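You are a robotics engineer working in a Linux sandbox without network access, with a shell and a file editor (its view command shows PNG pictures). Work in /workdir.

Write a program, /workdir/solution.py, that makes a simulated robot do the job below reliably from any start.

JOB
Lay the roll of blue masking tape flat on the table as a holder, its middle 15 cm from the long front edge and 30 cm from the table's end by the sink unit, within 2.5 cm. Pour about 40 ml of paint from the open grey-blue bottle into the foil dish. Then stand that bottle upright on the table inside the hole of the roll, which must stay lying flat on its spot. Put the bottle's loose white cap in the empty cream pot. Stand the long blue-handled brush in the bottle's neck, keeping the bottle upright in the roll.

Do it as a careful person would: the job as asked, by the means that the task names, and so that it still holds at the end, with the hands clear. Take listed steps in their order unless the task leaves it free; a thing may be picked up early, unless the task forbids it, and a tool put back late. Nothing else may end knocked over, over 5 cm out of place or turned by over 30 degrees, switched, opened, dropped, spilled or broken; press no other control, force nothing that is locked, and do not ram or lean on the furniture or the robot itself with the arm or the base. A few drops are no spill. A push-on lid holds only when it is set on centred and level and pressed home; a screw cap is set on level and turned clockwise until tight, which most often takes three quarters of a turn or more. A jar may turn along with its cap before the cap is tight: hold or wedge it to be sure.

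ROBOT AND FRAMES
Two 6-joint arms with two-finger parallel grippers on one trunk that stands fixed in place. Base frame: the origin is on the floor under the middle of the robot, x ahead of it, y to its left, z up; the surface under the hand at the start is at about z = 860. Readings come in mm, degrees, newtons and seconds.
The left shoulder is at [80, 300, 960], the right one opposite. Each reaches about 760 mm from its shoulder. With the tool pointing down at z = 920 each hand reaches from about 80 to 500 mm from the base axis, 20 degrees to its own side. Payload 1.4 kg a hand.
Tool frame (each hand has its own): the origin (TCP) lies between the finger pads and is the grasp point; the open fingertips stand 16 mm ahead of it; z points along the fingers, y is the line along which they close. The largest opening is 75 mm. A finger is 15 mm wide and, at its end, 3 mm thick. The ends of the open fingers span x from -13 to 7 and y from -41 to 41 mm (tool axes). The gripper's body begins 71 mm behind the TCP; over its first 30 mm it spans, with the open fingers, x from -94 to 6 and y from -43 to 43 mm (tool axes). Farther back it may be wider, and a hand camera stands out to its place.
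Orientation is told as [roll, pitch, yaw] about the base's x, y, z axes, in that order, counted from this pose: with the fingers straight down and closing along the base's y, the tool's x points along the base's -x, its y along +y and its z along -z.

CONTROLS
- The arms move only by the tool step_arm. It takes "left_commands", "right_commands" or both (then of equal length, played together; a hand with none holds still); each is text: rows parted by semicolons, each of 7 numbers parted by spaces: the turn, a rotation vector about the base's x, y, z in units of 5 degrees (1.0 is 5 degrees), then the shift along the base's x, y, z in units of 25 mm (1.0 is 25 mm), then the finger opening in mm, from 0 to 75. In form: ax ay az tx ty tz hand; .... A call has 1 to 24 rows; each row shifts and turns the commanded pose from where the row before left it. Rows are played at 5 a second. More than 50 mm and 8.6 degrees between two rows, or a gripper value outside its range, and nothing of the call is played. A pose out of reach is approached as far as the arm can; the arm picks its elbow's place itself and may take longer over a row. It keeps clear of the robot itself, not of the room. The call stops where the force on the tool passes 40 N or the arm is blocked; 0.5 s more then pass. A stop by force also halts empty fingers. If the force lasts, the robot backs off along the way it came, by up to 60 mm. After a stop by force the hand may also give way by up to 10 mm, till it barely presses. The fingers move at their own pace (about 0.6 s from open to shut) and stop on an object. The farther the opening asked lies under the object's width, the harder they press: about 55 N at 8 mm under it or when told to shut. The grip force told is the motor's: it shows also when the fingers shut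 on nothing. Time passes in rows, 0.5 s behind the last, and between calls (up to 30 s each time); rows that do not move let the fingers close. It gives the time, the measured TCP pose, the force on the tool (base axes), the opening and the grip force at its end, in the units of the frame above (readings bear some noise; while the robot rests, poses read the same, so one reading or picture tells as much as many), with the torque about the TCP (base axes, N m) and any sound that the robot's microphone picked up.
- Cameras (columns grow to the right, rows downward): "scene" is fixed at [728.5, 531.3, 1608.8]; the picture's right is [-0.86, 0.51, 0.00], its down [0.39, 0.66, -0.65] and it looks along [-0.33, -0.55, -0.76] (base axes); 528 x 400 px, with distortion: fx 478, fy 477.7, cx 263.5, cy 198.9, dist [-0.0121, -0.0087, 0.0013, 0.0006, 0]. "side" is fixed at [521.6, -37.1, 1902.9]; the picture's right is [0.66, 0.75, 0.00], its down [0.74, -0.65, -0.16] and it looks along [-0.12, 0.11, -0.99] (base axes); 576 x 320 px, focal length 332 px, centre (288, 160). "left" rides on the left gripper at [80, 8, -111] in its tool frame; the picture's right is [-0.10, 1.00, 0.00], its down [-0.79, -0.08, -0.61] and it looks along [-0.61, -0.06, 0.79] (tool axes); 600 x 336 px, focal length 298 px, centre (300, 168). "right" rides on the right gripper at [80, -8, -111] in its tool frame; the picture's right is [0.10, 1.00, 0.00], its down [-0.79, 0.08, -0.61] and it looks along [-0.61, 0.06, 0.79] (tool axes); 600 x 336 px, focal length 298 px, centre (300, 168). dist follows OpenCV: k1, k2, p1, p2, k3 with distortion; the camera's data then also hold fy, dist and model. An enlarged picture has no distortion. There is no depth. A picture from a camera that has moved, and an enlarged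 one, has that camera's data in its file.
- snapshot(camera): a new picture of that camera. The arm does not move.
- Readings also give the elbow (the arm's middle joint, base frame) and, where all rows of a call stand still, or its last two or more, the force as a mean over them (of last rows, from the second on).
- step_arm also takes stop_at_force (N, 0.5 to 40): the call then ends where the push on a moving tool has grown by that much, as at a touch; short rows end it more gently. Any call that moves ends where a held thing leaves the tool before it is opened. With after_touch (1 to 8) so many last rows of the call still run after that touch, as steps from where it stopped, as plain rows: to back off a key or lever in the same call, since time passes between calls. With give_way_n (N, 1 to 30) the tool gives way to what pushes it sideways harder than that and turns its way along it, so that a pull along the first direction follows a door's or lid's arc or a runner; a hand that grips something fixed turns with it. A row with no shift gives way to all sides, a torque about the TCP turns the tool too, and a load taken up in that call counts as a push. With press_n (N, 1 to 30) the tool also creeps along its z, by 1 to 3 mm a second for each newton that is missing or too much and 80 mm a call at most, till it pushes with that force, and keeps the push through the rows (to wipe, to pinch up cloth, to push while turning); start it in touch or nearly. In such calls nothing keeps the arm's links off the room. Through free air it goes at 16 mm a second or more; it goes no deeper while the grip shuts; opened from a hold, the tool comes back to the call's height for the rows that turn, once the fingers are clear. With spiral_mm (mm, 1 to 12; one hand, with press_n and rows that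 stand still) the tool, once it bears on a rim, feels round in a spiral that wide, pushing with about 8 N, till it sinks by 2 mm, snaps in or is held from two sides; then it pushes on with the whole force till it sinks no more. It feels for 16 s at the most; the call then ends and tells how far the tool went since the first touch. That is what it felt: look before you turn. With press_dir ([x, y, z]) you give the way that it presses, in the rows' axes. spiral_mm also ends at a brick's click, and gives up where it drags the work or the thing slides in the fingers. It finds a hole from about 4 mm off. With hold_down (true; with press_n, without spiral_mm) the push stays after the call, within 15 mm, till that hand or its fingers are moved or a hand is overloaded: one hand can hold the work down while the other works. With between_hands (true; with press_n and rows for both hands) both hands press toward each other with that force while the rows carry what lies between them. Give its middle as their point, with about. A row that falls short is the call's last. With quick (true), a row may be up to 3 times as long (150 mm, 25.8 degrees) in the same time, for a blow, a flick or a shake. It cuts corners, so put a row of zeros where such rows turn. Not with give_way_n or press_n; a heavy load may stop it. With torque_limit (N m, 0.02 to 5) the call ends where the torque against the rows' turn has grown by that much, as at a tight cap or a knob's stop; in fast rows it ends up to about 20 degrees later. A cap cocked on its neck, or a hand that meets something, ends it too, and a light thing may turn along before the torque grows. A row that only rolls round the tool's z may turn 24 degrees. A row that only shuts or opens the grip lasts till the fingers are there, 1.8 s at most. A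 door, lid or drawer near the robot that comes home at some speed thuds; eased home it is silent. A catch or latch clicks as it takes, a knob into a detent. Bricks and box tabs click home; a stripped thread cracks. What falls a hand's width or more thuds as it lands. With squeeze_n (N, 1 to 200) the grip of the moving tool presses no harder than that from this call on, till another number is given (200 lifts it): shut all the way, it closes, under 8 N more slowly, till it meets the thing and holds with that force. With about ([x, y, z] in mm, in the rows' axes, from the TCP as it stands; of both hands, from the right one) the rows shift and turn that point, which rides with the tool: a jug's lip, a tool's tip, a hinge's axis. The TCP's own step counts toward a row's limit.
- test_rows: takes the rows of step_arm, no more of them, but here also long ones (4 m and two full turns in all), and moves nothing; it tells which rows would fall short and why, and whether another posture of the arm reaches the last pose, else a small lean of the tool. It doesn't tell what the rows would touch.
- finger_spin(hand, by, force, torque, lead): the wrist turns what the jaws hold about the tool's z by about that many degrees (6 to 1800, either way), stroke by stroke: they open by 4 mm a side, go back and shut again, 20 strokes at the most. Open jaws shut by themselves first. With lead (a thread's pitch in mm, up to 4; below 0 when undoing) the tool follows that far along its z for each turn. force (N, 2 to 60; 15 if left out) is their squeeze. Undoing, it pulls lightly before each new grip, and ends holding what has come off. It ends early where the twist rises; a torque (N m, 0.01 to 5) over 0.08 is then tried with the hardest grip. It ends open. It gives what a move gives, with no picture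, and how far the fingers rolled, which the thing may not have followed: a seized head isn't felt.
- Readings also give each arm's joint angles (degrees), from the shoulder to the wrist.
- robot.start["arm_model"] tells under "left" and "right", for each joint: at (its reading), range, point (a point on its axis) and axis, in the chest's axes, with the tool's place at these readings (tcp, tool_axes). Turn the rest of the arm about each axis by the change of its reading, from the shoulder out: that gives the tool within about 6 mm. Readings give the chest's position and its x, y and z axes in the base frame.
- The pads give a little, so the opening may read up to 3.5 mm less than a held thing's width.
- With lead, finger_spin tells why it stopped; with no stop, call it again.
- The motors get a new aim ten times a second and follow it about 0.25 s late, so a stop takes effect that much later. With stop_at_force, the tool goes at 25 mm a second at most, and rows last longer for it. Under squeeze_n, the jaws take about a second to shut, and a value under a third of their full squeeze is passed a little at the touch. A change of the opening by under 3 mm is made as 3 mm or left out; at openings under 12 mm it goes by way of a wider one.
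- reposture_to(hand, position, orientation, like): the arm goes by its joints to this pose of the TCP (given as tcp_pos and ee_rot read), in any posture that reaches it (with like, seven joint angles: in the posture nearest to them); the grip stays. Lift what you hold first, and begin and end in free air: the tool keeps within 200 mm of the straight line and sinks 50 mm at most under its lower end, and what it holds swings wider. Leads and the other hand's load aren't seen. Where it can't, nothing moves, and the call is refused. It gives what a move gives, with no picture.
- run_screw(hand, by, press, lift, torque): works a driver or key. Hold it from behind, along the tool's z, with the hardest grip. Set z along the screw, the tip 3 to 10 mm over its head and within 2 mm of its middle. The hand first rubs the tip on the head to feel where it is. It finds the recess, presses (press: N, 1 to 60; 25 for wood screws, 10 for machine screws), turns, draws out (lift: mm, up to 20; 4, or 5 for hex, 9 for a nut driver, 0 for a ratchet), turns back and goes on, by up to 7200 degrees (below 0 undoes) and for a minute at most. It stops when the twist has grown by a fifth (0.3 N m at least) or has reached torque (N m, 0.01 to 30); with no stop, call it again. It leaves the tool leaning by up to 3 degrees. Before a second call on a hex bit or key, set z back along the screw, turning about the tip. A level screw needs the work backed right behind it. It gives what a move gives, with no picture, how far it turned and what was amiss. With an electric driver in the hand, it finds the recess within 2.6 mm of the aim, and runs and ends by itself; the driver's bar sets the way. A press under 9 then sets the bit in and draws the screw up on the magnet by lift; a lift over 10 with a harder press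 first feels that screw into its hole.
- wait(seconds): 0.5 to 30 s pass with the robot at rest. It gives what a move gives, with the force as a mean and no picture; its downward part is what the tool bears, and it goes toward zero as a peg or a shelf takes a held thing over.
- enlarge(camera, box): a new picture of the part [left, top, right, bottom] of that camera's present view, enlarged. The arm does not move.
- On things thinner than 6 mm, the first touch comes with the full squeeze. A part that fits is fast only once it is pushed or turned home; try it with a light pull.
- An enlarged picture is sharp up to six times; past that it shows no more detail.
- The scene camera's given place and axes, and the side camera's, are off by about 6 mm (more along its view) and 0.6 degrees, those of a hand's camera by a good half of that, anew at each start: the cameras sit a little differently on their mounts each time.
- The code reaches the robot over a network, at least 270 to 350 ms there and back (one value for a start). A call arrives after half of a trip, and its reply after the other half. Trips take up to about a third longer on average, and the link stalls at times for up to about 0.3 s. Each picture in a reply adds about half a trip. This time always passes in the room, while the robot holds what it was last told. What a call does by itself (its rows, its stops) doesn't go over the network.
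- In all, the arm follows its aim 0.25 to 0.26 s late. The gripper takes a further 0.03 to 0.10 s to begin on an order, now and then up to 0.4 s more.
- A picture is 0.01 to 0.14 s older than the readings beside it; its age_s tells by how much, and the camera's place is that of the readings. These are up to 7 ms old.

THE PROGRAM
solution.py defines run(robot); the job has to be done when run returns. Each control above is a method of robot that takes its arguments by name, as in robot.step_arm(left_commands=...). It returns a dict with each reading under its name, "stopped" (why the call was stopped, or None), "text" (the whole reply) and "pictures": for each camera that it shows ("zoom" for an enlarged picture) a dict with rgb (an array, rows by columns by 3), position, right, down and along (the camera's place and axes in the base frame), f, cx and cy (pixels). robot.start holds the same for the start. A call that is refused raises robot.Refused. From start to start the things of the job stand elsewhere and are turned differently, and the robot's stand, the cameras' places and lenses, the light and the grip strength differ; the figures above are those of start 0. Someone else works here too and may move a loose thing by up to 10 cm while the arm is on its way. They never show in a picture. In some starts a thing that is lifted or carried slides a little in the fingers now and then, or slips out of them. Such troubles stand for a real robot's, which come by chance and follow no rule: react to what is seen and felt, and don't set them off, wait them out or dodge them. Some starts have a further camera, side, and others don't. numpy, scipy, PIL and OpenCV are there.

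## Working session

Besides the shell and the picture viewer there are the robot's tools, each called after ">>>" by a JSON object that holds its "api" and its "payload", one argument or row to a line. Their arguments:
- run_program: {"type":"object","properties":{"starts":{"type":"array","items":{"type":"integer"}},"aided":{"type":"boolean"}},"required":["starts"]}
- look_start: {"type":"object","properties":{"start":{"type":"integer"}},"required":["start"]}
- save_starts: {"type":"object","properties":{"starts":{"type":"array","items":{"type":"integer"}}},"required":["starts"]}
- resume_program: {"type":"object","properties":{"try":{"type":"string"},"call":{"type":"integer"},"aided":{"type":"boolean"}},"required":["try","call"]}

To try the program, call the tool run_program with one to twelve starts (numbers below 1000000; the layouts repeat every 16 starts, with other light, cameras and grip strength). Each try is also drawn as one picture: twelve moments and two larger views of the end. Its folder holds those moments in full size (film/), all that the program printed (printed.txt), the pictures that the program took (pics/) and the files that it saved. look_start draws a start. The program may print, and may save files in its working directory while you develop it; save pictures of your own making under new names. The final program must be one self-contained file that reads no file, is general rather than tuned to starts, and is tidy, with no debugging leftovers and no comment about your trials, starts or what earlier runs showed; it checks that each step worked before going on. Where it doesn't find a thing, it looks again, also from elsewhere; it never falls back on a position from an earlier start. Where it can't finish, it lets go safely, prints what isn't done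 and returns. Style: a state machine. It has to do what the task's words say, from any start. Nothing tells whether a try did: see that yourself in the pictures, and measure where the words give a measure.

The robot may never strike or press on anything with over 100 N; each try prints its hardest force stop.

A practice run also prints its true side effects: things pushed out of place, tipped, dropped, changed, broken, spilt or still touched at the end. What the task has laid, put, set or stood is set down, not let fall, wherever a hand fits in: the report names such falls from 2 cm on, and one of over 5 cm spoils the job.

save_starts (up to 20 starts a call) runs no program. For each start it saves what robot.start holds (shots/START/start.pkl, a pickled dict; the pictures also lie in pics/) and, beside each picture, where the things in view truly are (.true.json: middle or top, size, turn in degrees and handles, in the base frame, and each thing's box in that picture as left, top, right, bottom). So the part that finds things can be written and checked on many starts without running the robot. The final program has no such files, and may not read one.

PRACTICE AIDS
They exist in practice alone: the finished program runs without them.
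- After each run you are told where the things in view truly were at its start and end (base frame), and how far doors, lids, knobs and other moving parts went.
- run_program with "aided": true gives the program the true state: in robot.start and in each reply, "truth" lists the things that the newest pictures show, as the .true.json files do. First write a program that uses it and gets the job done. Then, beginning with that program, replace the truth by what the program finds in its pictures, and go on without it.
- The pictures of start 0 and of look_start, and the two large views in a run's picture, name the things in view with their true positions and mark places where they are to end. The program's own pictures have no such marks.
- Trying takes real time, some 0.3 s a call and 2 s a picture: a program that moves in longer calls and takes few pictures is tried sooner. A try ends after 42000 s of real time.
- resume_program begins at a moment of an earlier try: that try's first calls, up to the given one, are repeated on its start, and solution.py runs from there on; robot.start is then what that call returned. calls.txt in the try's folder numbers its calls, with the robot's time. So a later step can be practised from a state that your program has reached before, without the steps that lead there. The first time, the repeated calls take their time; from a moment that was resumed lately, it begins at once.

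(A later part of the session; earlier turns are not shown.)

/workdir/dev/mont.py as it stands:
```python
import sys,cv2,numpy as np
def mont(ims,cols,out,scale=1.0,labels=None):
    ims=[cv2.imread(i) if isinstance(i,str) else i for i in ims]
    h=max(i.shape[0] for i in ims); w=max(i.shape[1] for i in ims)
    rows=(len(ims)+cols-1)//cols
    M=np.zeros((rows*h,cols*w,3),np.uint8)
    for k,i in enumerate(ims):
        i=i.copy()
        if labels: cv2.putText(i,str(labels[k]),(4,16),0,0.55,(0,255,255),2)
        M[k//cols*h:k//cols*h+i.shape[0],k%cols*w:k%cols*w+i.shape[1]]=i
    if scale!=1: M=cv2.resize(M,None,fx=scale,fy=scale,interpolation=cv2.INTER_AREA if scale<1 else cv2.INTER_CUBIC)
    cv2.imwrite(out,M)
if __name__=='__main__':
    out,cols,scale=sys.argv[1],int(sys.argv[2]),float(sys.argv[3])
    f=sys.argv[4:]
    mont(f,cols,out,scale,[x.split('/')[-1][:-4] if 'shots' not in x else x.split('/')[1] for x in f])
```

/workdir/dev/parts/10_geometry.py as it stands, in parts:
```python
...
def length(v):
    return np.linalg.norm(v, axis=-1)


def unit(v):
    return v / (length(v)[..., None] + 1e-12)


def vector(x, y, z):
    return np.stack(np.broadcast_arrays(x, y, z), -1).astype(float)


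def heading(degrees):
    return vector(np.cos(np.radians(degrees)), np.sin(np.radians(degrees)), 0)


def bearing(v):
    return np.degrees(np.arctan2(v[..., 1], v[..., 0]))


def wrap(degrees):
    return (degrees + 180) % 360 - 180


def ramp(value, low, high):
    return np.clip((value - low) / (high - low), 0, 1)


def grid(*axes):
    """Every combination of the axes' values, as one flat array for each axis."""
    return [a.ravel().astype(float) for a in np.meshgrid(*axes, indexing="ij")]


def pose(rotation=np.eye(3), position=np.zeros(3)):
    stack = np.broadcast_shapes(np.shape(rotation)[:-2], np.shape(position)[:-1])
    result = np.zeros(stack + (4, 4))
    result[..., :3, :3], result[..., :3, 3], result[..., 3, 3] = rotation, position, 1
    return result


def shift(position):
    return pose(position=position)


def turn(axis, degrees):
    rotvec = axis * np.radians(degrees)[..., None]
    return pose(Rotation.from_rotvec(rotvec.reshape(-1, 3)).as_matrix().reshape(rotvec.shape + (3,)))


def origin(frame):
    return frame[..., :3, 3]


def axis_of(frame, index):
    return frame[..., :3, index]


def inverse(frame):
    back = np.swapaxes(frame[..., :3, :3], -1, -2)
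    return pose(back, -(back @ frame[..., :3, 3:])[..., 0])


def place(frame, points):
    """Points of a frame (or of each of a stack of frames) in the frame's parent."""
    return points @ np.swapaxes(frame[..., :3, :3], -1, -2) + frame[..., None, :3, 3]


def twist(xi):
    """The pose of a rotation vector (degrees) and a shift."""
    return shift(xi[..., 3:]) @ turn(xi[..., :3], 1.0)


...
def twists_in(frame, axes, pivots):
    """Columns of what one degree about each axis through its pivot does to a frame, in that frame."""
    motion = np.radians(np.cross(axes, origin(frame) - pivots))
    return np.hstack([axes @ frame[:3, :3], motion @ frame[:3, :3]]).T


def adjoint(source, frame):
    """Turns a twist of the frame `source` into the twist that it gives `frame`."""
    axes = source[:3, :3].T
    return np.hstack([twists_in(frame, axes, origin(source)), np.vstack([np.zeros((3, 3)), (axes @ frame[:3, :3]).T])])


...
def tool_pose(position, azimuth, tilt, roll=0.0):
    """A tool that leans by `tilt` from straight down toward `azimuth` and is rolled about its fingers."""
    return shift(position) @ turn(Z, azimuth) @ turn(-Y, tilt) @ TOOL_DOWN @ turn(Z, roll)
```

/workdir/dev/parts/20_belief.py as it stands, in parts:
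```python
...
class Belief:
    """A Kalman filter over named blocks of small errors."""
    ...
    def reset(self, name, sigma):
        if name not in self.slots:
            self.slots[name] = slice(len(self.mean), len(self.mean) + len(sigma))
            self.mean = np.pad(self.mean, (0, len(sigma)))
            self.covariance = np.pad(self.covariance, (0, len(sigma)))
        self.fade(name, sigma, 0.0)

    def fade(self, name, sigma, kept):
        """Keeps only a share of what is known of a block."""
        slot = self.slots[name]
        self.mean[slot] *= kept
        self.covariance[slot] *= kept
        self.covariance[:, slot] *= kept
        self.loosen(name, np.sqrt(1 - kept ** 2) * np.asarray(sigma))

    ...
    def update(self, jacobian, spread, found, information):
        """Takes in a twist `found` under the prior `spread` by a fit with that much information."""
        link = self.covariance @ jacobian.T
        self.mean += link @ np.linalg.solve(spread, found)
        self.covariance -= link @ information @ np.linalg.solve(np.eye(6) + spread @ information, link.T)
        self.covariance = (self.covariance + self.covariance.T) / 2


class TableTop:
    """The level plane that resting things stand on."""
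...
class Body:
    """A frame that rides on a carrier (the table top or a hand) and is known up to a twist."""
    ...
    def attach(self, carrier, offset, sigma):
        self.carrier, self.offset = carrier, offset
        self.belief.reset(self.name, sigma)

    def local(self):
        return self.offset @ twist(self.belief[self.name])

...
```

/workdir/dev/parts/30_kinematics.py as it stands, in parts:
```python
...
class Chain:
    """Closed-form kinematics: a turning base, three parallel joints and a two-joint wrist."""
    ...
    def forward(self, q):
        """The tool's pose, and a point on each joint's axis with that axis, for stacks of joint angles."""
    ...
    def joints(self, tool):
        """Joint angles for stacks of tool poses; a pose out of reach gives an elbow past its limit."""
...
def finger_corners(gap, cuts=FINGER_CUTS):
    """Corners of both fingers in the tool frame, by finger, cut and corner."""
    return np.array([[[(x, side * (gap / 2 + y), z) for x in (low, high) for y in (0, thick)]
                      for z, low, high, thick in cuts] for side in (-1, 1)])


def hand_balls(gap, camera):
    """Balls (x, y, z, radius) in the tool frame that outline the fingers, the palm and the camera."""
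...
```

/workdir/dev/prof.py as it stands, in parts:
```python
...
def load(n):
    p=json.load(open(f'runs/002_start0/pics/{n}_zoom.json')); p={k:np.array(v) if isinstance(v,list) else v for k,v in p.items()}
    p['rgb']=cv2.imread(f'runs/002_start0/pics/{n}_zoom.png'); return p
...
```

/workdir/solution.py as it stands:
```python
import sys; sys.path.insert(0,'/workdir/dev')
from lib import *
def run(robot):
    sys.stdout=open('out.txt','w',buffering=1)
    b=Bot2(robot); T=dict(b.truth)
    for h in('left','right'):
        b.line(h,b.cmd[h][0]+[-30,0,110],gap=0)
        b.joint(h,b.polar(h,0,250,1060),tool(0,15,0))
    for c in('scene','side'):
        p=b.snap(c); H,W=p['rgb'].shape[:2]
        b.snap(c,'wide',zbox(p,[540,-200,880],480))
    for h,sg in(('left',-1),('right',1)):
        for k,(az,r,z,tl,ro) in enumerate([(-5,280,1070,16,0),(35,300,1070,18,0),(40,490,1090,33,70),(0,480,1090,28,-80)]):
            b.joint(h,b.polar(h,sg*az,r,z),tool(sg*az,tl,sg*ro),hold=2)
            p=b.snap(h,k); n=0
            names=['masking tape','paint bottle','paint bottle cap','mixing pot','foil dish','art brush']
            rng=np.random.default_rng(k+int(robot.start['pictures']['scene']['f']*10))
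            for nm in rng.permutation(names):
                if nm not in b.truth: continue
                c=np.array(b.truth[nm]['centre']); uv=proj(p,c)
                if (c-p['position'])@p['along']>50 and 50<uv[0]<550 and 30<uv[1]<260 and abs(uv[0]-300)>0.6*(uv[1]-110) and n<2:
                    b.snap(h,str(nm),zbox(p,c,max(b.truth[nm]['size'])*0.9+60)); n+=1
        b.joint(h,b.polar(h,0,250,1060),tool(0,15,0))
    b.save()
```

```bash
cd /workdir; cat > dev/parts/40_things.py <<'E'
# ----------------------------------------------------------------------------------------------------
# The things of the job, each a solid of revolution about its own z
# ----------------------------------------------------------------------------------------------------

BLUE, CREAM, PALE, TEAL, ORANGE, GRAIN = range(6)
OUTWARD, UPWARD, INWARD = 0, 90, 180


@dataclass
class Shape:
    """Radii and heights of what can be seen of a thing.  A facing is an angle from OUTWARD to INWARD."""
    profile: list                                # (radius, z) along the outer wall
    rings: list                                  # circular edges: (radius, z, facings of the faces beside it)
    patches: list                                # (colour cue, weight, radius, z, facing)
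    solids: list                                 # bounding tubes: (inner radius, outer radius, bottom, top)
    halo: tuple                                  # (colour cue, weight) of what lies just around the thing
    floor: tuple = (0.3, 0.3, 0.006)             # least error of a fit: degrees, mm, share of the distance
    ribs: list = field(default_factory=list)     # fluted walls: (radius, z, facing)
    lying: bool = False

    @property
    def height(self):
        return self.profile[-1][1]

    @property
    def radius(self):
        return max(radius for radius, _ in self.profile)

    @property
    def size(self):
        return np.hypot(self.height, 2 * self.radius)

    def distance(self, points):
        """Signed distance of points, in the thing's frame, from its bounding tubes."""
        r, z = length(points[..., :2]), points[..., 2]
        result = np.full(r.shape, np.inf)
        for inner, outer, bottom, top in self.solids:
            beside = np.maximum(r - outer, inner - r) if inner else r - outer
            beyond = np.maximum(z - top, bottom - z)
            gap = np.hypot(np.maximum(beside, 0), np.maximum(beyond, 0)) + np.minimum(np.maximum(beside, beyond), 0)
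            result = np.minimum(result, gap)
        return result

    def covers(self, points, eye, behind=False, margin=1.5):
        """Whether the thing lies on the sight line before (or also behind) each point."""
        ray = unit(points - eye)
        nearest = np.sum((self.height / 2 * Z - eye) * ray, -1)
        steps = nearest[:, None] + np.linspace(-0.5, 0.5, 41) * self.size
        hit = self.distance(eye + steps[..., None] * ray[:, None]) < margin
        return np.any(hit & (behind | (steps < length(points - eye)[:, None] - 3)), -1)

    def balls(self):
        """Balls (x, y, z, radius) that fill the bounding tubes."""
        result = []
        for inner, outer, bottom, top in self.solids:
            radius = min((outer - inner) / (2 if inner else 1), (top - bottom) / 2)
            around = heading(np.arange(0, 360, 20)) * (outer - radius) if outer > radius else np.zeros((1, 3))
            for z in np.linspace(bottom + radius, top - radius, 1 + int((top - bottom) / max(radius, 10))):
                result.append(np.c_[around + z * Z, np.full(len(around), radius)])
        return np.vstack(result)


SHAPES = {
    "tape": Shape(
        profile=[(55.3, 0), (55.3, 24.5)],
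        rings=[(55.3, 24.5, (OUTWARD, UPWARD)), (41, 24.5, (UPWARD,)), (38, 24.5, (UPWARD,)), (55.3, 0, (OUTWARD,))],
        patches=[(BLUE, 0.7, 48, 24.5, UPWARD), (BLUE, 0.3, 55.3, 12, OUTWARD), (BLUE, -0.5, 33, 24.5, UPWARD)],
        solids=[(38, 55.3, 0, 24.5)], halo=(BLUE, -0.5)),
    "bottle": Shape(
        profile=[(25.5, 4), (25.5, 110), (24, 119), (20, 127), (11.5, 133), (11.5, 146)],
        rings=[(11.5, 146, (OUTWARD, UPWARD)), (25.5, 76, (OUTWARD,)), (25.5, 74, (OUTWARD,)),
               (25.5, 12.3, (OUTWARD,)), (25.5, 8.7, (OUTWARD,))],
        patches=[(TEAL, 0.2, 23, 121, 25), (TEAL, 0.15, 11.5, 140, OUTWARD), (BLUE, 0.25, 25.5, 83, OUTWARD),
                 (BLUE, -0.25, 25.5, 66, OUTWARD), (ORANGE, 0.2, 25.5, 75, OUTWARD), (ORANGE, 0.2, 25.5, 10.5, OUTWARD),
                 (PALE, -0.3, 25.5, 90, OUTWARD)],
        solids=[(0, 25.5, 0, 126), (0, 11.5, 120, 146)], halo=(TEAL, -0.2)),
    "dish": Shape(
        profile=[(42.5, 0), (60.5, 24)],
        rings=[(60.5, 24, (UPWARD,)), (42.5, 0, (-37,))],
        patches=[(GRAIN, 0.5, 51, 12, 143), (GRAIN, 0.5, 57, 23, UPWARD), (BLUE, -0.3, 57, 23, UPWARD),
                 (CREAM, -0.3, 57, 23, UPWARD)],
        ribs=[(48, 8, 143), (54, 16, 143), (51, 12, -37)],
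        solids=[(0, 61, 0, 24)], halo=(GRAIN, -0.8), floor=(2.0, 1.5, 0.04)),
    "cap": Shape(
        profile=[(15, 0), (15, 17)],
        rings=[(15, 17, (OUTWARD, UPWARD)), (15, 0, (OUTWARD,))],
        patches=[(PALE, 0.5, 11, 17, UPWARD), (PALE, 0.2, 4, 17, UPWARD), (PALE, 0.3, 15, 9, OUTWARD)],
        solids=[(0, 15.3, 0, 17)], halo=(PALE, -0.9), floor=(2.0, 0.4, 0.025)),
    "pot": Shape(
        profile=[(28.5, 0), (33.4, 60)],
        rings=[(33.4, 60, (OUTWARD, UPWARD)), (28.5, 0, (OUTWARD,))],
        patches=[(CREAM, 0.25, 29.5, 12, OUTWARD), (CREAM, 0.25, 32, 45, OUTWARD), (CREAM, 0.3, 28, 60, UPWARD),
                 (CREAM, 0.2, 12, 60, UPWARD)],
        solids=[(0, 33.4, 0, 60)], halo=(CREAM, -0.6), floor=(0.7, 0.4, 0.015)),
    "brush": Shape(
        profile=[(1.7, 0), (3.2, 55), (4.2, 110), (4.5, 135), (3.5, 166), (2.8, 196), (3.2, 205), (0.8, 225)],
        rings=[(1.0, 0, (OUTWARD,)), (3.3, 166, (OUTWARD,)), (0.5, 225, (OUTWARD,))],
        patches=[(BLUE, 1 / 16, 0, z, OUTWARD) for z in range(8, 166, 10)]
        + [(BLUE, -0.1, 0, z, OUTWARD) for z in (-16, -8, 174, 182, 190)],
        solids=[(0, 4, 0, 225)], halo=(BLUE, -0.8), floor=(0.3, 0.5, 0.02), lying=True),
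}


class Template:
    """The edges and colour samples that a shape shows to an eye, in the shape's frame."""

    def __init__(self, shape, eye, step):
        self.eye, self.step = eye, step
        edges = self.flanks(shape)
        for radius, z, facings in shape.rings:
            points, outward = self.circle(radius, z, facings, 0.12, step)
            edges.append((points, np.cross(Z, outward)))
        self.points, self.tangents = (np.vstack(part) for part in zip(*edges))
        ribs = [(np.zeros((0, 3)), np.zeros((0, 3)))]
        for radius, z, facing in shape.ribs:
            points, outward = self.circle(radius, z, (facing,), 0.4, 2 * step)
            ribs.append((points, np.cos(np.radians(facing)) * Z - np.sin(np.radians(facing)) * outward))
        self.rib_points, self.rib_tangents = (np.vstack(part) for part in zip(*ribs))

        samples = [(cue, weight, self.circle(radius, z, (facing,), 0.25, max(step, radius / 3))[0])
                   for cue, weight, radius, z, facing in shape.patches]
        every = max(1, len(self.points) // 40)
        aside = 6 * unit(np.cross(self.tangents, self.points - eye))[::every]
        around = np.vstack([self.points[::every] + aside, self.points[::every] - aside])
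        samples.append((*shape.halo, around[~shape.covers(around, eye, behind=True, margin=2.5)]))
        self.spots = np.vstack([points for _, _, points in samples])
        self.cues = np.concatenate([np.full(len(points), cue) for cue, _, points in samples])
        self.weights = np.concatenate([np.full(len(points), w / max(len(points), 1)) for _, w, points in samples])

    def circle(self, radius, z, facings, steepness, step):
        """The points of a circle where one of the faces is turned to the eye, and their outward directions."""
        if radius == 0:
            return z * Z[None], X[None]
        count = int(np.clip(2 * np.pi * radius / step, 8, 120))
        outward = heading(bearing(self.eye) + np.arange(count) * 360 / count)
        points = radius * outward + z * Z
        sight = unit(self.eye - points)
        shown = np.any([np.sum((np.cos(a) * outward + np.sin(a) * Z) * sight, -1) > steepness
                        for a in np.radians(facings)], 0)
        return points[shown], outward[shown]

    def flanks(self, shape):
        """The two lines on each piece of the profile where the sight grazes it."""
        edges = []
        for (r0, z0), (r1, z1) in itertools.pairwise(shape.profile):
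            cosine = (r0 + (r1 - r0) * (self.eye[2] - z0) / (z1 - z0)) / max(length(self.eye[:2]), 1)
            if abs(cosine) < 0.85:
                for side in (-1, 1):
                    outward = heading(bearing(self.eye) + side * np.degrees(np.arccos(cosine)))
                    low, high = r0 * outward + z0 * Z, r1 * outward + z1 * Z
                    count = int(np.clip(length(np.cross(high - low, unit(self.eye - low))) / self.step, 1, 30))
                    shares = (np.arange(count)[:, None] + 0.5) / count
                    edges.append((low + shares * (high - low), np.tile(unit(high - low), (count, 1))))
        return edges


class Thing(Body):
    def __init__(self, belief, name):
        super().__init__(belief, name)
        self.shape = SHAPES[name]

    @property
    def known(self):
        return self.carrier is not None

    @property
    def middle(self):
        return place(self.pose(), self.shape.height / 2 * Z[None])[0]

    def resting_pose(self, spot, yaw=0.0):
        """The pose, from the table top, of the thing at rest with its middle over a spot."""
        over = shift(spot * [1, 1, 0]) @ turn(Z, yaw)
        if self.shape.lying:
            return over @ shift(self.shape.radius * Z) @ turn(Y, 90.0) @ shift(-self.shape.height / 2 * Z)
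        return over

    def rest(self, top, offset, sigma):
        """Notes that the thing rests on the table, within about `sigma` of a pose."""
        if self.shape.lying:
            self.attach(top, offset, [min(sigma, 5), 0.4, 0, 0.6, sigma, sigma])
        else:
            self.attach(top, offset, [0, 0, 0, sigma, sigma, 0])

    def distance(self, points):
        return self.shape.distance(place(inverse(self.pose()), points.reshape(-1, 3))).reshape(points.shape[:-1])


E
cat > dev/parts/50_vision.py <<'E'
# ----------------------------------------------------------------------------------------------------
# Pictures and fits
# ----------------------------------------------------------------------------------------------------

def blur(image, sigma):
    return cv2.GaussianBlur(image, (0, 0), sigma)


def camera_pose(picture):
    axes = np.array([picture["right"], picture["down"], picture["along"]], float).T
    return pose(Rotation.from_matrix(axes).as_matrix(), np.array(picture["position"], float))


class Layer:
    """A picture, shrunk by a whole factor, and the maps that fits read from it."""

    def __init__(self, rgb, free, shrink):
        size = (rgb.shape[1] // shrink, rgb.shape[0] // shrink)
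        self.scale = np.array(size) / rgb.shape[1::-1]
        self.shrink = shrink
        self.rgb = cv2.resize(rgb.astype(np.float32), size, interpolation=cv2.INTER_AREA)
        self.free = cv2.resize(free.astype(np.float32), size, interpolation=cv2.INTER_AREA)[..., None] > 0.5

    @cached_property
    def lab(self):
        return blur(cv2.cvtColor(self.rgb / 255, cv2.COLOR_RGB2Lab), 0.7)

    @cached_property
    def gradients(self):
        return cv2.Sobel(self.lab, -1, 1, 0) / 4, cv2.Sobel(self.lab, -1, 0, 1) / 4

    @cached_property
    def directions(self):
        """The direction of the edge at each pixel as a doubled angle, of length 1 at a strong edge."""
        gx, gy = self.gradients
        xx, yy, xy = (gx * gx).sum(2), (gy * gy).sum(2), (gx * gy).sum(2)
        return blur(np.dstack([xx - yy, 2 * xy]) / (xx + yy + 30)[..., None] * self.free, 0.9)

    @cached_property
    def cues(self):
        """How much each pixel looks BLUE, CREAM, PALE, TEAL, ORANGE and like the GRAIN of fluted foil."""
        r, g, b = np.moveaxis(blur(self.rgb, 0.6), 2, 0)
        most, least = np.maximum(np.maximum(r, g), b), np.minimum(np.minimum(r, g), b)
        yellow = (g - b - np.abs(r - g) / 2) / (most + 20)
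        warmth = np.log((r + 12) / (b + 12))
        light = np.log(self.rgb.mean(2) + 15)
        grain = ramp(np.abs(blur(light, 0.4) - blur(light, 1.3)), 0.015, 0.07)
        return np.dstack([
            ramp((b - (r + g) / 2) / (b + 20), 0.1, 0.28),
            ramp(yellow, 0.0, 0.1) * ramp(yellow, 0.6, 0.45),
            ramp(np.sqrt(least), 6, 14) * ramp((most - least) / (most + 20), 0.4, 0.25),
            ramp((np.minimum(g, b) - r) / (most + 12), 0.02, 0.14),
            ramp(warmth - blur(warmth, 3), 0.05, 0.3) * ramp(warmth, 0.1, 0.5),
            ramp(blur(grain, 1.3), 0.15, 0.6),
        ]) * self.free

    def read(self, image, pixels):
        """Interpolates a map of this layer at pixels of the full picture."""
        flat = ((pixels.reshape(-1, 2) + 0.5) * self.scale - 0.5).astype(np.float32)
        rows = np.resize(flat, (len(flat) // 1024 + 1, 1024, 2))
        values = cv2.remap(image, rows, None, cv2.INTER_LINEAR, borderMode=cv2.BORDER_REPLICATE)
        return values.reshape((-1,) + image.shape[2:])[:len(flat)].reshape(pixels.shape[:-1] + image.shape[2:])

    def colour(self, pixels, cues):
        index = np.clip((pixels + 0.5) * self.scale, 0, np.array(self.rgb.shape[1::-1]) - 1).astype(int)
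        return self.cues[index[..., 1], index[..., 0], cues]

    def agreement(self, pixels, normals):
        """1 where an edge with that normal runs through a pixel, -1 where one runs across it."""
        doubled = np.stack([normals[..., 0] ** 2 - normals[..., 1] ** 2, 2 * normals[..., 0] * normals[..., 1]], -1)
        return np.sum(self.read(self.directions, pixels) * doubled, -1)

    def edges(self, image, pixels, normals, window):
        """How far along each normal the likeliest edge of a map lies, and how strong it is."""
        steps = np.arange(-window - 2, window + 3)
        along = normals[:, None, ::-1] * [1, -1]
        cut = sum(self.read(image, pixels[:, None] + self.shrink * (steps[:, None] * normals[:, None] + aside * along))
                  for aside in (-1.5, 0, 1.5)) / 3
        slope = length((cut[:, 2:] - cut[:, :-2]).reshape(len(cut), len(steps) - 2, -1))
        before, here, after = slope[:, :-2], slope[:, 1:-1], slope[:, 2:]
        merit = ((here >= before) & (here > after)) * np.minimum(here, 20) * np.exp(-(steps[2:-2] / window) ** 2)
        best = np.arange(len(cut)), merit.argmax(1)
        fraction = (before - after)[best] / np.minimum(2 * (before - 2 * here + after)[best], -1e-6)
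        return (steps[2:-2][best[1]] + np.clip(fraction, -0.5, 0.5)) * self.shrink, here[best] * (merit[best] > 0)


class View:
    """A picture of a hand's camera, with the posture that it was taken in."""

    def __init__(self, picture, arm):
        self.arm, self.rgb, self.focal = arm, picture["rgb"], picture["f"]
        self.centre = np.array([picture["cx"], picture["cy"]]) - 0.5
        self.size = np.array(self.rgb.shape[1::-1])
        self.q = arm.chain.joints(camera_pose(picture) @ inverse(arm.camera.offset))
        self.free = self.past_fingers(arm.gap)
        self.layers = {}

    def past_fingers(self, gap):
        """The pixels that the hand itself does not hide."""
        pieces = [finger[k:k + 2].reshape(-1, 3) for finger in finger_corners(gap) for k in range(len(finger) - 1)]
        pieces.append(vector(*grid([-94, 7], [-60, 60], [-66, -90])))
        hidden = np.zeros(self.rgb.shape[:2], np.uint8)
        for piece in pieces:
            pixels = self.project(place(inverse(self.arm.camera.local()), piece))
            cv2.fillConvexPoly(hidden, cv2.convexHull(pixels.astype(np.int32)), 1)
        free = cv2.distanceTransform(1 - hidden, cv2.DIST_L2, 3) > 0.03 * self.focal
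        return np.pad(free[3:-3, 3:-3], 3)

    def layer(self, shrink):
        if shrink not in self.layers:
            self.layers[shrink] = Layer(self.rgb, self.free, shrink)
        return self.layers[shrink]

    def layer_for(self, distance, pixels_per_mm):
        return self.layer(int(np.clip(round(self.focal / distance / pixels_per_mm), 1, 6)))

    def pose(self):
        return self.arm.pose(self.q) @ self.arm.camera.local()

    def errors(self, frame):
        return {**self.arm.errors(frame, self.q), self.arm.camera.name: adjoint(self.pose(), frame)}

    def project(self, seen):
        """Pixels of points that are given in the camera's frame."""
        return self.centre + self.focal * seen[..., :2] / np.maximum(seen[..., 2:], 1)

    def shows(self, pixels):
        index = np.clip(np.round(pixels), 0, self.size - 1).astype(int)
        return self.free[index[..., 1], index[..., 0]]

    def edge_pixels(self, relative, points, tangents):
        """Pixels and normals of edge points of a frame whose pose from the camera is `relative`."""
        pixels = self.project(place(relative, points))
        along = unit(self.project(place(relative, points + 0.1 * tangents)) - pixels)
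        return pixels, along[..., ::-1] * [1, -1]

    def pixel_motion(self, relative, points):
        """How the pixels of points move with a twist of their frame, by point, pixel axis and twist axis."""
        nudged = place(relative @ twist(0.01 * np.eye(6)), points)
        return np.moveaxis(self.project(nudged) - self.project(place(relative, points)), 0, -1) / 0.01


class Fit:
    """The twist that lays a shape best onto a picture, given its expected pose and the spread of that."""

    def __init__(self, view, shape, expected, spread, hidden):
        self.view, self.shape, self.hidden, self.spread = view, shape, hidden, spread
        self.expected, self.relative = expected, inverse(view.pose()) @ expected
        self.distance = length(place(self.relative, shape.height / 2 * Z[None])[0])
        self.coarse = view.layer_for(self.distance, 1.0)
        self.twist, self.information = np.zeros(6), np.zeros((6, 6))
        self.quality = self.colour = self.outline = 0.0
        self.aim(self.coarse)

    @property
    def pose(self):
        return self.expected @ twist(self.twist)

    def aim(self, layer):
        """Lays out the template for the present twist and notes which parts of it are in plain view."""
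        self.now = self.relative @ twist(self.twist)
        self.template = template = Template(self.shape, origin(inverse(self.now)),
                                            3 * layer.shrink * self.distance / self.view.focal)
        points = np.vstack([template.points, template.rib_points, template.spots])
        shown = self.view.shows(self.view.project(place(self.now, points))) & ~self.hidden(place(self.pose, points))
        self.edge_shown, self.rib_shown, self.spot_shown = np.split(
            shown, np.cumsum([len(template.points), len(template.rib_points)]))
        self.share = self.edge_shown.mean()

    def scores(self, twists):
        """Colour and outline scores (1 is perfect) of the template under each of some further twists."""
        template, view = self.template, self.view
        points = np.vstack([template.points[self.edge_shown], template.rib_points[self.rib_shown]])
        tangents = np.vstack([template.tangents[self.edge_shown], template.rib_tangents[self.rib_shown]])
        moved = self.now @ twist(twists)
        normals = view.edge_pixels(self.now, points, tangents)[1]
        outline = self.coarse.agreement(view.project(place(moved, points)), normals).mean(-1)
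        weights = template.weights * self.spot_shown
        colour = self.coarse.colour(view.project(place(moved, template.spots)), template.cues) @ weights
        return colour / max(weights[weights > 0].sum(), 0.3), outline

    def search(self, spread):
        """Tries twists on grids along the directions of `spread` that move the picture most."""
        variances, directions = np.linalg.eigh(spread)
        root = directions * np.sqrt(np.maximum(variances, 0))
        motion = self.view.pixel_motion(self.now, self.template.points[self.edge_shown]) @ root
        _, pixels, modes = np.linalg.svd(motion.reshape(-1, 6) / np.sqrt(len(motion)), full_matrices=False)
        modes, pixels = modes @ root.T, pixels / self.coarse.shrink + 1e-6
        best = np.zeros(6)
        for pair, reach in (((0, 1), 3.5), ((2, 3), 3), ((0, 1), 1), ((2, 4), 1.5), ((0, 1), 0.4)):
            counts = [int(np.clip(reach * pixels[k] / 1.3, 0 if pixels[k] < 0.4 else 2, 22)) for k in pair]
            trials = np.tile(best, ((2 * counts[0] + 1) * (2 * counts[1] + 1), 1))
            trials[:, pair] += np.transpose(grid(*[np.arange(-n, n + 1) * reach / max(n, 1) for n in counts]))
            colour, outline = self.scores(trials @ modes)
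            best = trials[np.argmax(0.5 * colour + outline - 0.004 * np.sum(trials ** 2, 1))]
        self.twist = self.twist + best @ modes

    def refine(self):
        """Gauss-Newton steps on the distances between the template's edges and the picture's."""
        prior = np.linalg.inv(self.spread)
        fine = self.coarse if self.shape.ribs else self.view.layer_for(self.distance, 3.0)
        for layer, window in ((self.coarse, 4), (self.coarse, 3), (self.coarse, 2), (fine, 3), (fine, 2), (fine, 2)):
            self.aim(layer)
            if self.edge_shown.sum() < 8:
                return
            points = self.template.points[self.edge_shown]
            pixels, normals = self.view.edge_pixels(self.now, points, self.template.tangents[self.edge_shown])
            image = 40 * layer.cues[..., GRAIN].astype(np.float32) if self.shape.ribs else layer.lab
            misses, strengths = layer.edges(image, pixels, normals, window)
            rows = np.einsum("np,npk->nk", normals, self.view.pixel_motion(self.now, points))
            step = np.zeros(6)
            for _ in range(3):
                left = (misses - rows @ step) / layer.shrink
                weights = ramp(strengths, 1, 10) / (1 + (left / (0.3 * window)) ** 2) / layer.shrink ** 2
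                self.information = rows.T @ (weights[:, None] * rows)
                step = np.linalg.solve(self.information + prior, rows.T @ (weights * misses) - prior @ self.twist)
            self.twist = self.twist + step

    def run(self, spread):
        if self.share > 0.2 and self.edge_shown.sum() >= 8:
            self.search(spread)
            self.refine()
            self.aim(self.coarse)
        if self.share > 0.3 and self.edge_shown.sum() >= 8:
            self.colour, self.outline = (score[0] for score in self.scores(np.zeros((1, 6))))
            self.quality = np.sqrt(max(self.colour, 0) * max(self.outline, 0)) * min(1.0, 0.5 + 0.75 * self.share)
        return self


def likely_poses(view, thing, top, spots, count):
    """The resting poses over some spots of the table at which a picture's colours suit a thing best."""
    shape, to_camera = thing.shape, inverse(view.pose()) @ top.pose()
    eye = origin(inverse(to_camera))
    seen = place(to_camera, spots + min(shape.height / 2, shape.radius) * Z)
    pixels = view.project(seen)
    inside = (seen[:, 2] > 40) & np.all(np.abs(pixels - view.size / 2) < view.size / 2 + 20, -1)
    if not inside.any():
        return []
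    layer = view.layer_for(np.median(length(seen[inside])), 1.0)
    if shape.lying:
        spots = spots[inside & (layer.colour(pixels, BLUE) > 0.5)]
        around = view.project(place(to_camera, (spots[:, None] + 14 * heading(np.arange(0, 360, 30))).reshape(-1, 3)))
        spots = spots[layer.colour(around, BLUE).reshape(-1, 12).mean(1) < 0.45][:1500]
        which, yaws = grid(np.arange(len(spots)), np.arange(0, 360, 3))
        groups = [(thing.resting_pose(spots[which.astype(int)], yaws), np.array([-400.0, 0, shape.height / 2]))]
    else:
        spots = spots[inside]
        band = np.digitize(np.degrees(np.arcsin(unit(eye - spots)[:, 2])), [35, 55])
        groups = [(thing.resting_pose(spots[band == k], bearing(eye - spots[band == k])), 400 * heading(rise)[[0, 2, 1]])
                  for k, rise in enumerate((27, 45, 66))]
    scores = []
    for poses, typical_eye in groups:
        template = Template(shape, typical_eye, 8.0)
        for part in np.array_split(poses, len(poses) // 5000 + 1):
            pixels = view.project(place(to_camera @ part, template.spots))
            scores.append(layer.colour(pixels, template.cues) @ template.weights)
    poses, scores = np.concatenate([poses for poses, _ in groups]), np.concatenate(scores)
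    ends = place(poses, np.array([0 * Z, shape.height * Z]))
    result = []
    while len(result) < count and len(scores) and scores.max() > 0.15:
        best = scores.argmax()
        result.append(poses[best])
        scores[length(ends - ends[best]).max(1) < 25] = 0
    return result


E
```

```text
(no output)
```

```bash
cd /workdir; cat > dev/parts/60_scene.py <<'E'
# ----------------------------------------------------------------------------------------------------
# Finding and following the things and the table's corner
# ----------------------------------------------------------------------------------------------------

FOUND, CONFIRMED = 0.45, 0.33      # least quality of a fit that finds a thing anew, and of one where it is expected
ROUGH = np.diag(np.square([2.0, 2.0, 2.0, 5.0, 5.0, 5.0]))
REACH = 740.0


class Scene:
    def __init__(self, belief, arms):
        self.belief, self.arms = belief, arms
        self.top = TableTop(belief)
        self.things = {name: Thing(belief, name) for name in SHAPES}
        self.corner = Body(belief, "corner")     # x runs in from the front edge, y out over the sink end
        spots = vector(*grid(np.arange(250, 800, 4), np.arange(-700, 700, 4)), 0)
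        self.spots = spots[np.min([length((spots - arm.chain.root)[:, :2]) for arm in arms], 0) < REACH]

    def others(self, *things):
        return [thing for thing in self.things.values() if thing.known and thing not in things]

    def hiding(self, view, thing=None):
        """A test of which points are behind other things or behind the other arm."""
        eye = origin(view.pose())
        blockers = [(other.shape, inverse(other.pose())) for other in self.others(thing)]
        balls = np.vstack([arm.balls(arm.true_joints(), load=False) for arm in self.arms if arm is not view.arm])

        def hidden(points):
            result = shadowed(points, eye, balls, 3)
            for shape, back in blockers:
                local, local_eye = place(back, points), place(back, eye[None])[0]
                near = length(np.cross(unit(local - local_eye), shape.height / 2 * Z - local_eye)) < shape.size / 2 + 2
                if near.any():
                    result[near] |= shape.covers(local[near], local_eye)
            return result

        return hidden

    def prior(self, view, body, floor, middle):
        """How the belief's errors move a body in a view, and the spread that they and the fit's own give."""
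        view.arm.fade_play(view.q)
        frame = body.pose()
        jacobian = self.belief.jacobian(body.errors(frame)) - self.belief.jacobian(view.errors(frame))
        sight = middle - origin(view.pose())
        facing = shift(middle) @ turn(Z, bearing(sight)) @ turn(Y, np.degrees(np.arccos(unit(sight)[2])))
        root = adjoint(facing, frame) * [floor[0], floor[0], floor[0] / 2, floor[1], floor[1], floor[2] * length(sight)]
        return jacobian, jacobian @ self.belief.covariance @ jacobian.T + root @ root.T

    def follow(self, view, thing, search=None):
        """Fits a thing where it is expected, and takes the fit in if it is a good one."""
        jacobian, spread = self.prior(view, thing, thing.shape.floor, thing.middle)
        fit = Fit(view, thing.shape, thing.pose(), spread, self.hiding(view, thing))
        fit.run(spread if search is None else search)
        fit.good = fit.quality > CONFIRMED and fit.twist @ np.linalg.solve(spread, fit.twist) < 30
        if fit.good:
            self.belief.update(jacobian, spread, fit.twist, fit.information)
        return fit

    def candidates(self, view, thing, near=None):
        """(quality, resting pose) of the places in a view that look like a thing, the best first."""
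        spots = self.spots if near is None else self.spots[length((self.spots - near)[:, :2]) < 180]
        hidden, eye, result = self.hiding(view, thing), origin(view.pose()), []
        for guess in likely_poses(view, thing, self.top, spots, 4):
            fit = Fit(view, thing.shape, self.top.pose() @ guess, 4 * ROUGH, hidden).run(ROUGH)
            if fit.quality > 0:
                ends = place(fit.pose, np.array([0 * Z, thing.shape.height * Z]))
                heights = place(self.top.pose() @ guess, np.array([0 * Z, thing.shape.height * Z]))[:, 2:]
                ends = eye + (ends - eye) * (heights - eye[2]) / (ends[:, 2:] - eye[2])
                result.append((fit.quality, thing.resting_pose(ends.mean(0), bearing(ends[1] - ends[0]))))
        return sorted(result, key=lambda found: -found[0])

    def adopt(self, view, thing, offset):
        thing.rest(self.top, offset, 25.0)
        return self.follow(view, thing, ROUGH)

    def discover(self, view, thing):
        """Searches a view for a thing that is not where it was."""
        found = self.candidates(view, thing, thing.middle if thing.known else None)
        return bool(found) and found[0][0] > FOUND and self.adopt(view, thing, found[0][1]).good

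    def survey(self, views):
        """Finds the things that are not known yet, each where most views agree, and fits all in every view."""
        for thing in self.things.values():
            found = [] if thing.known else [(quality, offset, view) for view in views
                                            for quality, offset in self.candidates(view, thing)]
            if found:
                middles = place(np.array([offset for _, offset, _ in found]), thing.shape.height / 2 * Z[None])[:, 0]
                qualities = np.array([quality for quality, _, _ in found])
                support = (length(middles[:, None] - middles) < 45) @ qualities ** 3 + qualities
                quality, offset, view = found[np.argmax(support * (qualities > FOUND))]
                if quality > FOUND:
                    self.adopt(view, thing, offset)
        for view in views:
            for thing in self.others():
                self.follow(view, thing)


def shadowed(points, eye, balls, margin):
    """Whether a ball lies on the sight line before each point."""
    ray, to_balls = unit(points - eye), balls[:, :3] - eye
    along = ray @ to_balls.T
    aside = np.sum(to_balls ** 2, 1) - along ** 2
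    return np.any((aside < (balls[:, 3] + margin) ** 2) & (along > 0) & (along < length(points - eye)[:, None]), 1)


E
cat > dev/parts/55_arm.py <<'E'
# ----------------------------------------------------------------------------------------------------
# Moving an arm
# ----------------------------------------------------------------------------------------------------

OFFSET_SIGMA = np.array([1.0, 1.0, 1.0, 1.3, 1.3, 2.2])
PLAY_SIGMA = np.array([0.2, 0.2, 0.2, 0.25, 0.25, 0.3])
MOUNT_SIGMA = [0.35, 0.35, 0.35, 2.5, 2.5, 2.5]


def read_pose(reply, side):
    rotation = Rotation.from_euler("xyz", reply[f"{side}_ee_rot"], degrees=True).as_matrix()
    return pose(rotation, np.array(reply[f"{side}_tcp_pos"])) @ TOOL_DOWN


class Arm:
    def __init__(self, robot, side, belief):
        self.robot, self.side, self.belief = robot, side, belief
        self.chain = Chain([60, 300 if side == "left" else -300, 960])
        self.load = None
        self.note(robot.start)
        self.play_at = self.q
        belief.reset(f"{side} offsets", OFFSET_SIGMA)
        belief.reset(f"{side} play", PLAY_SIGMA)
        self.camera = Body(belief, f"{side} camera")
        mount = inverse(read_pose(robot.start, side)) @ camera_pose(robot.start["pictures"][side])
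        self.camera.attach(self, mount, MOUNT_SIGMA)

    def note(self, reply):
        self.q = self.chain.joints(read_pose(reply, self.side))
        self.gap = reply[f"{self.side}_finger_gap"]

    def true_joints(self, q=None):
        return (self.q if q is None else q) + self.belief[f"{self.side} offsets"] + self.belief[f"{self.side} play"]

    def pose(self, q=None):
        return self.chain.tool(self.true_joints(q))

    def errors(self, frame, q=None):
        _, points, axes = self.chain.forward(self.true_joints(q))
        columns = twists_in(frame, axes, points)
        return {f"{self.side} offsets": columns, f"{self.side} play": columns}

    def fade_play(self, q):
        """What is known of the joints' play holds only near the posture that it was seen in."""
        self.belief.fade(f"{self.side} play", PLAY_SIGMA, np.exp(-np.abs(q - self.play_at).max() / 20))
        self.play_at = q

    def balls(self, q, gap=None, load=True):
        """Balls (x, y, z, radius) that outline the arm, and what it holds, for stacks of true joint angles."""
        tool, joints, _ = self.chain.forward(q)
        hand = hand_balls(self.gap if gap is None else gap, origin(self.camera.offset))
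        if load and self.load:
            held = self.load.shape.balls()
            hand = np.vstack([hand, np.c_[place(self.load.local(), held[:, :3]), held[:, 3]]])
        shares = np.linspace(0, 1, 6)[:, None]
        forearm = joints[..., 2:3, :] * (1 - shares) + joints[..., 3:4, :] * shares
        centres = np.concatenate([place(tool, hand[:, :3]), forearm, joints[..., 4:5, :]], -2)
        radii = np.broadcast_to(np.r_[hand[:, 3], np.full(7, 45.0)], centres.shape[:-1])
        return np.concatenate([centres, radii[..., None]], -1)


E
cat > dev/build.py <<'E'
import glob,sys
def source(): return ''.join(open(f).read() for f in sorted(glob.glob('/workdir/dev/parts/[0-9]*.py'))).rstrip('\n')+'\n'
def write():
    s=source(); open('/workdir/dev/sol.py','w').write(s); return s
if __name__=='__main__':
    s=write()
    if len(sys.argv)>1 and sys.argv[1]=='final': open('/workdir/solution.py','w').write(s)
    elif len(sys.argv)>1: open('/workdir/solution.py','w').write(s+'\n\n'+open('/workdir/dev/harness.py').read()+''.join('\n'+open(f).read() for f in sys.argv[1:] if f!='dev'))
E
cat > dev/dbg.py <<'E'
import sys; sys.path.insert(0,'/workdir/dev')
import build; build.write()
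from sol import *
import pickle,glob,time
from mont import mont
np.set_printoptions(precision=2,suppress=True,linewidth=200)
NAMES={'tape':'masking tape','bottle':'paint bottle','dish':'foil dish','cap':'paint bottle cap','pot':'mixing pot','brush':'art brush'}
def draw(im,fit,col=(0,255,0),k=1,spots=False):
    v=fit.view; t=fit.template
    for u,s in zip(v.project(place(fit.now,t.points)),fit.edge_shown):
        if s and np.abs(u).max()<3000: cv2.circle(im,tuple(int(round((a+.5)*k-.5)) for a in u),0 if k<3 else 1,col,-1)
    if spots:
      for u,s,w in zip(v.project(place(fit.now,t.spots)),fit.spot_shown,t.weights):
        if s: cv2.circle(im,tuple(int(round((a+.5)*k-.5)) for a in u),1,(0,255,255) if w>0 else (255,0,255),-1)
def bgr(v,k=1): return cv2.resize(np.ascontiguousarray(v.rgb[...,::-1]),None,fx=k,fy=k,interpolation=cv2.INTER_CUBIC)
def crop(fit,label='',size=250,gain=1.0):
    v=fit.view; u=v.project(place(fit.now,fit.template.points)); c=(u.min(0)+u.max(0))/2; h=np.ptp(u,axis=0).max()*.6+8; k=size/2/h
    M=np.array([[k,0,size/2-k*c[0]],[0,k,size/2-k*c[1]]]); im=cv2.warpAffine(bgr(v),M,(size,size),flags=cv2.INTER_CUBIC)
    im=(255*(im/255.)**gain).astype(np.uint8)
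    for p,s in zip(u,fit.edge_shown):
        if s: cv2.circle(im,tuple(int(round(a)) for a in M@[*p,1]),1,(0,255,0),-1)
    cv2.putText(im,label,(2,12),0,.42,(0,255,255),1); return im
class Fake:
    def __init__(s,start): s.start=start
E
cat > dev/t_survey.py <<'E'
from dbg import *
rows=[];bad=[];low=[];F=[]
for d in sorted(glob.glob('/workdir/runs/007_*')):
    D=pickle.load(open(d+'/log.pkl','rb')); T=D['log'][-1]['truth']; b=Belief(); r=Fake(D['start'])
    arms={h:Arm(r,h,b) for h in('left','right')}; sc=Scene(b,list(arms.values())); views=[]
    for l in D['log']:
        if l['cam'] in arms and not l['zoom']:
            a=arms[l['cam']]; a.note(l['state']); views.append(View(l['pic'],a))
    for a in arms.values(): a.q=a.chain.joints(tool_pose(a.chain.root+[100,0,200],0,15))
    C=[];oc=sc.candidates; of=sc.follow
    def cand(v,t,near=None):
        res=oc(v,t,near); C.extend((t,q,o,v) for q,o in res); return res
    def fol(v,t,search=None):
        f=of(v,t,search); F.append((d[-3:],t.name,f)); return f
    sc.candidates=cand; sc.follow=fol
    t0=time.time(); sc.survey(views); o=f'{d[-3:]} {time.time()-t0:.0f}s h={sc.top.height-860:.1f} '
    for n,t in sc.things.items():
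        c=np.array(T[NAMES[n]]['centre'])
        tq=[q for tt,q,off,v in C if tt is t and length(place(off,t.shape.height/2*Z[None])[0,:2]-c[:2])<40]
        fq=[q for tt,q,off,v in C if tt is t and length(place(off,t.shape.height/2*Z[None])[0,:2]-c[:2])>=40]
        o+=f"| {n} {np.round(t.middle[:2]-c[:2]).astype(int) if t.known else None} {max(tq+[0]):.2f}/{max(fq+[0]):.2f} "
    if sc.things['brush'].known: o+=f"yaw {wrap(bearing(axis_of(sc.things['brush'].pose(),2))-T['art brush']['yaw']):.0f}"
    print(o)
for n in SHAPES:
    q=np.array([(f.quality,f.colour,f.outline,f.good) for _,m,f in F if m==n and f.share>.5]); print(n,len(q),'good',q[:,3].mean().round(2),'q',np.percentile(q[:,0],[5,25,50,90]),'col',np.percentile(q[:,1],[5,50]),'out',np.percentile(q[:,2],[5,50]))
ims=[]
for n in SHAPES:
    S=sorted([x for x in F if x[1]==n and x[2].share>.5],key=lambda x:x[2].quality); S=S[:5]+[S[len(S)//3],S[len(S)*2//3]]
    ims+=[crop(f,f'{d} q{f.quality:.2f} c{f.colour:.2f} o{f.outline:.2f} {int(f.good)}',230,.7) for d,_,f in S]
mont(ims,7,'/workdir/dev/m1.png')
E
cd dev; python t_survey.py
```

```text
100 12s h=-1.5 | tape [-2  0] 0.94/0.27 | bottle [4 2] 0.76/0.25 | dish [8 2] 0.45/0.31 | cap [1 1] 0.74/0.48 | pot [1 4] 0.73/0.47 | brush [275 217] 0.85/0.74 yaw -133
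101 11s h=-1.7 | tape [ 7 -4] 0.95/0.89 | bottle [ 2 -5] 0.80/0.79 | dish None 0.42/0.38 | cap [ 1 -3] 0.77/0.53 | pot [ 7 -6] 0.65/0.62 | brush [249 195] 0.87/0.78 yaw 59
104 11s h=3.3 | tape [-14   0] 0.95/0.88 | bottle [-7  3] 0.70/0.21 | dish [-56 402] 0.42/0.48 | cap [-13   3] 0.73/0.62 | pot [-16   4] 0.60/0.69 | brush [-9  8] 0.78/0.77 yaw -0
105 11s h=3.5 | tape [ 0 -1] 0.95/0.18 | bottle [ 2 -1] 0.80/0.34 | dish None 0.42/0.43 | cap [0 0] 0.78/0.50 | pot [ 2 -2] 0.79/0.42 | brush [157 196] 0.79/0.76 yaw 8
108 11s h=0.8 | tape [ 1 -6] 0.93/0.90 | bottle [-2 -4] 0.71/0.37 | dish [-6 -1] 0.46/0.27 | cap [-3 -4] 0.71/0.55 | pot [-7 -5] 0.71/0.53 | brush [297 163] 0.85/0.75 yaw 66
109 11s h=0.7 | tape [-2  1] 0.94/0.26 | bottle [5 2] 0.79/0.29 | dish None 0.44/0.27 | cap [1 3] 0.72/0.48 | pot [3 5] 0.66/0.57 | brush [239 220] 0.81/0.76 yaw 35
111 11s h=1.2 | tape [-3  1] 0.88/0.84 | bottle [-3  2] 0.67/0.29 | dish [-3  1] 0.46/0.28 | cap [-4  2] 0.62/0.59 | pot [-3  1] 0.81/0.41 | brush [220 174] 0.85/0.78 yaw -147
t96 12s h=3.8 | tape [-7  4] 0.93/0.35 | bottle [-2  8] 0.74/0.30 | dish [1 8] 0.46/0.36 | cap [-5  6] 0.83/0.52 | pot [-4 10] 0.71/0.66 | brush [228 206] 0.88/0.75 yaw -35
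t97 11s h=-0.5 | tape [2 0] 0.93/0.43 | bottle [8 2] 0.71/0.25 | dish None 0.36/0.29 | cap [4 2] 0.74/0.47 | pot [4 3] 0.66/0.60 | brush [134 170] 0.00/0.67 yaw 13
t98 12s h=1.3 | tape [ 3 -6] 0.94/0.85 | bottle [ 0 -4] 0.79/0.26 | dish [ 0 -3] 0.54/0.28 | cap [ 0 -5] 0.75/0.51 | pot [ 1 -6] 0.74/0.52 | brush [229 229] 0.78/0.80 yaw 154
tape 56 good 0.93 q [0.82 0.87 0.9  0.94] col [0.89 0.97] out [0.8  0.87]
bottle 55 good 1.0 q [0.53 0.6  0.67 0.78] col [0.54 0.71] out [0.49 0.63]
dish 34 good 0.82 q [0.   0.36 0.42 0.48] col [-0.03  0.86] out [0.13 0.23]
cap 68 good 0.91 q [0.21 0.59 0.66 0.74] col [0.35 0.68] out [0.25 0.66]
pot 56 good 0.98 q [0.47 0.58 0.65 0.76] col [0.61 0.78] out [0.34 0.57]
brush 54 good 1.0 q [0.46 0.55 0.61 0.71] col [0.68 0.81] out [0.31 0.45]
```

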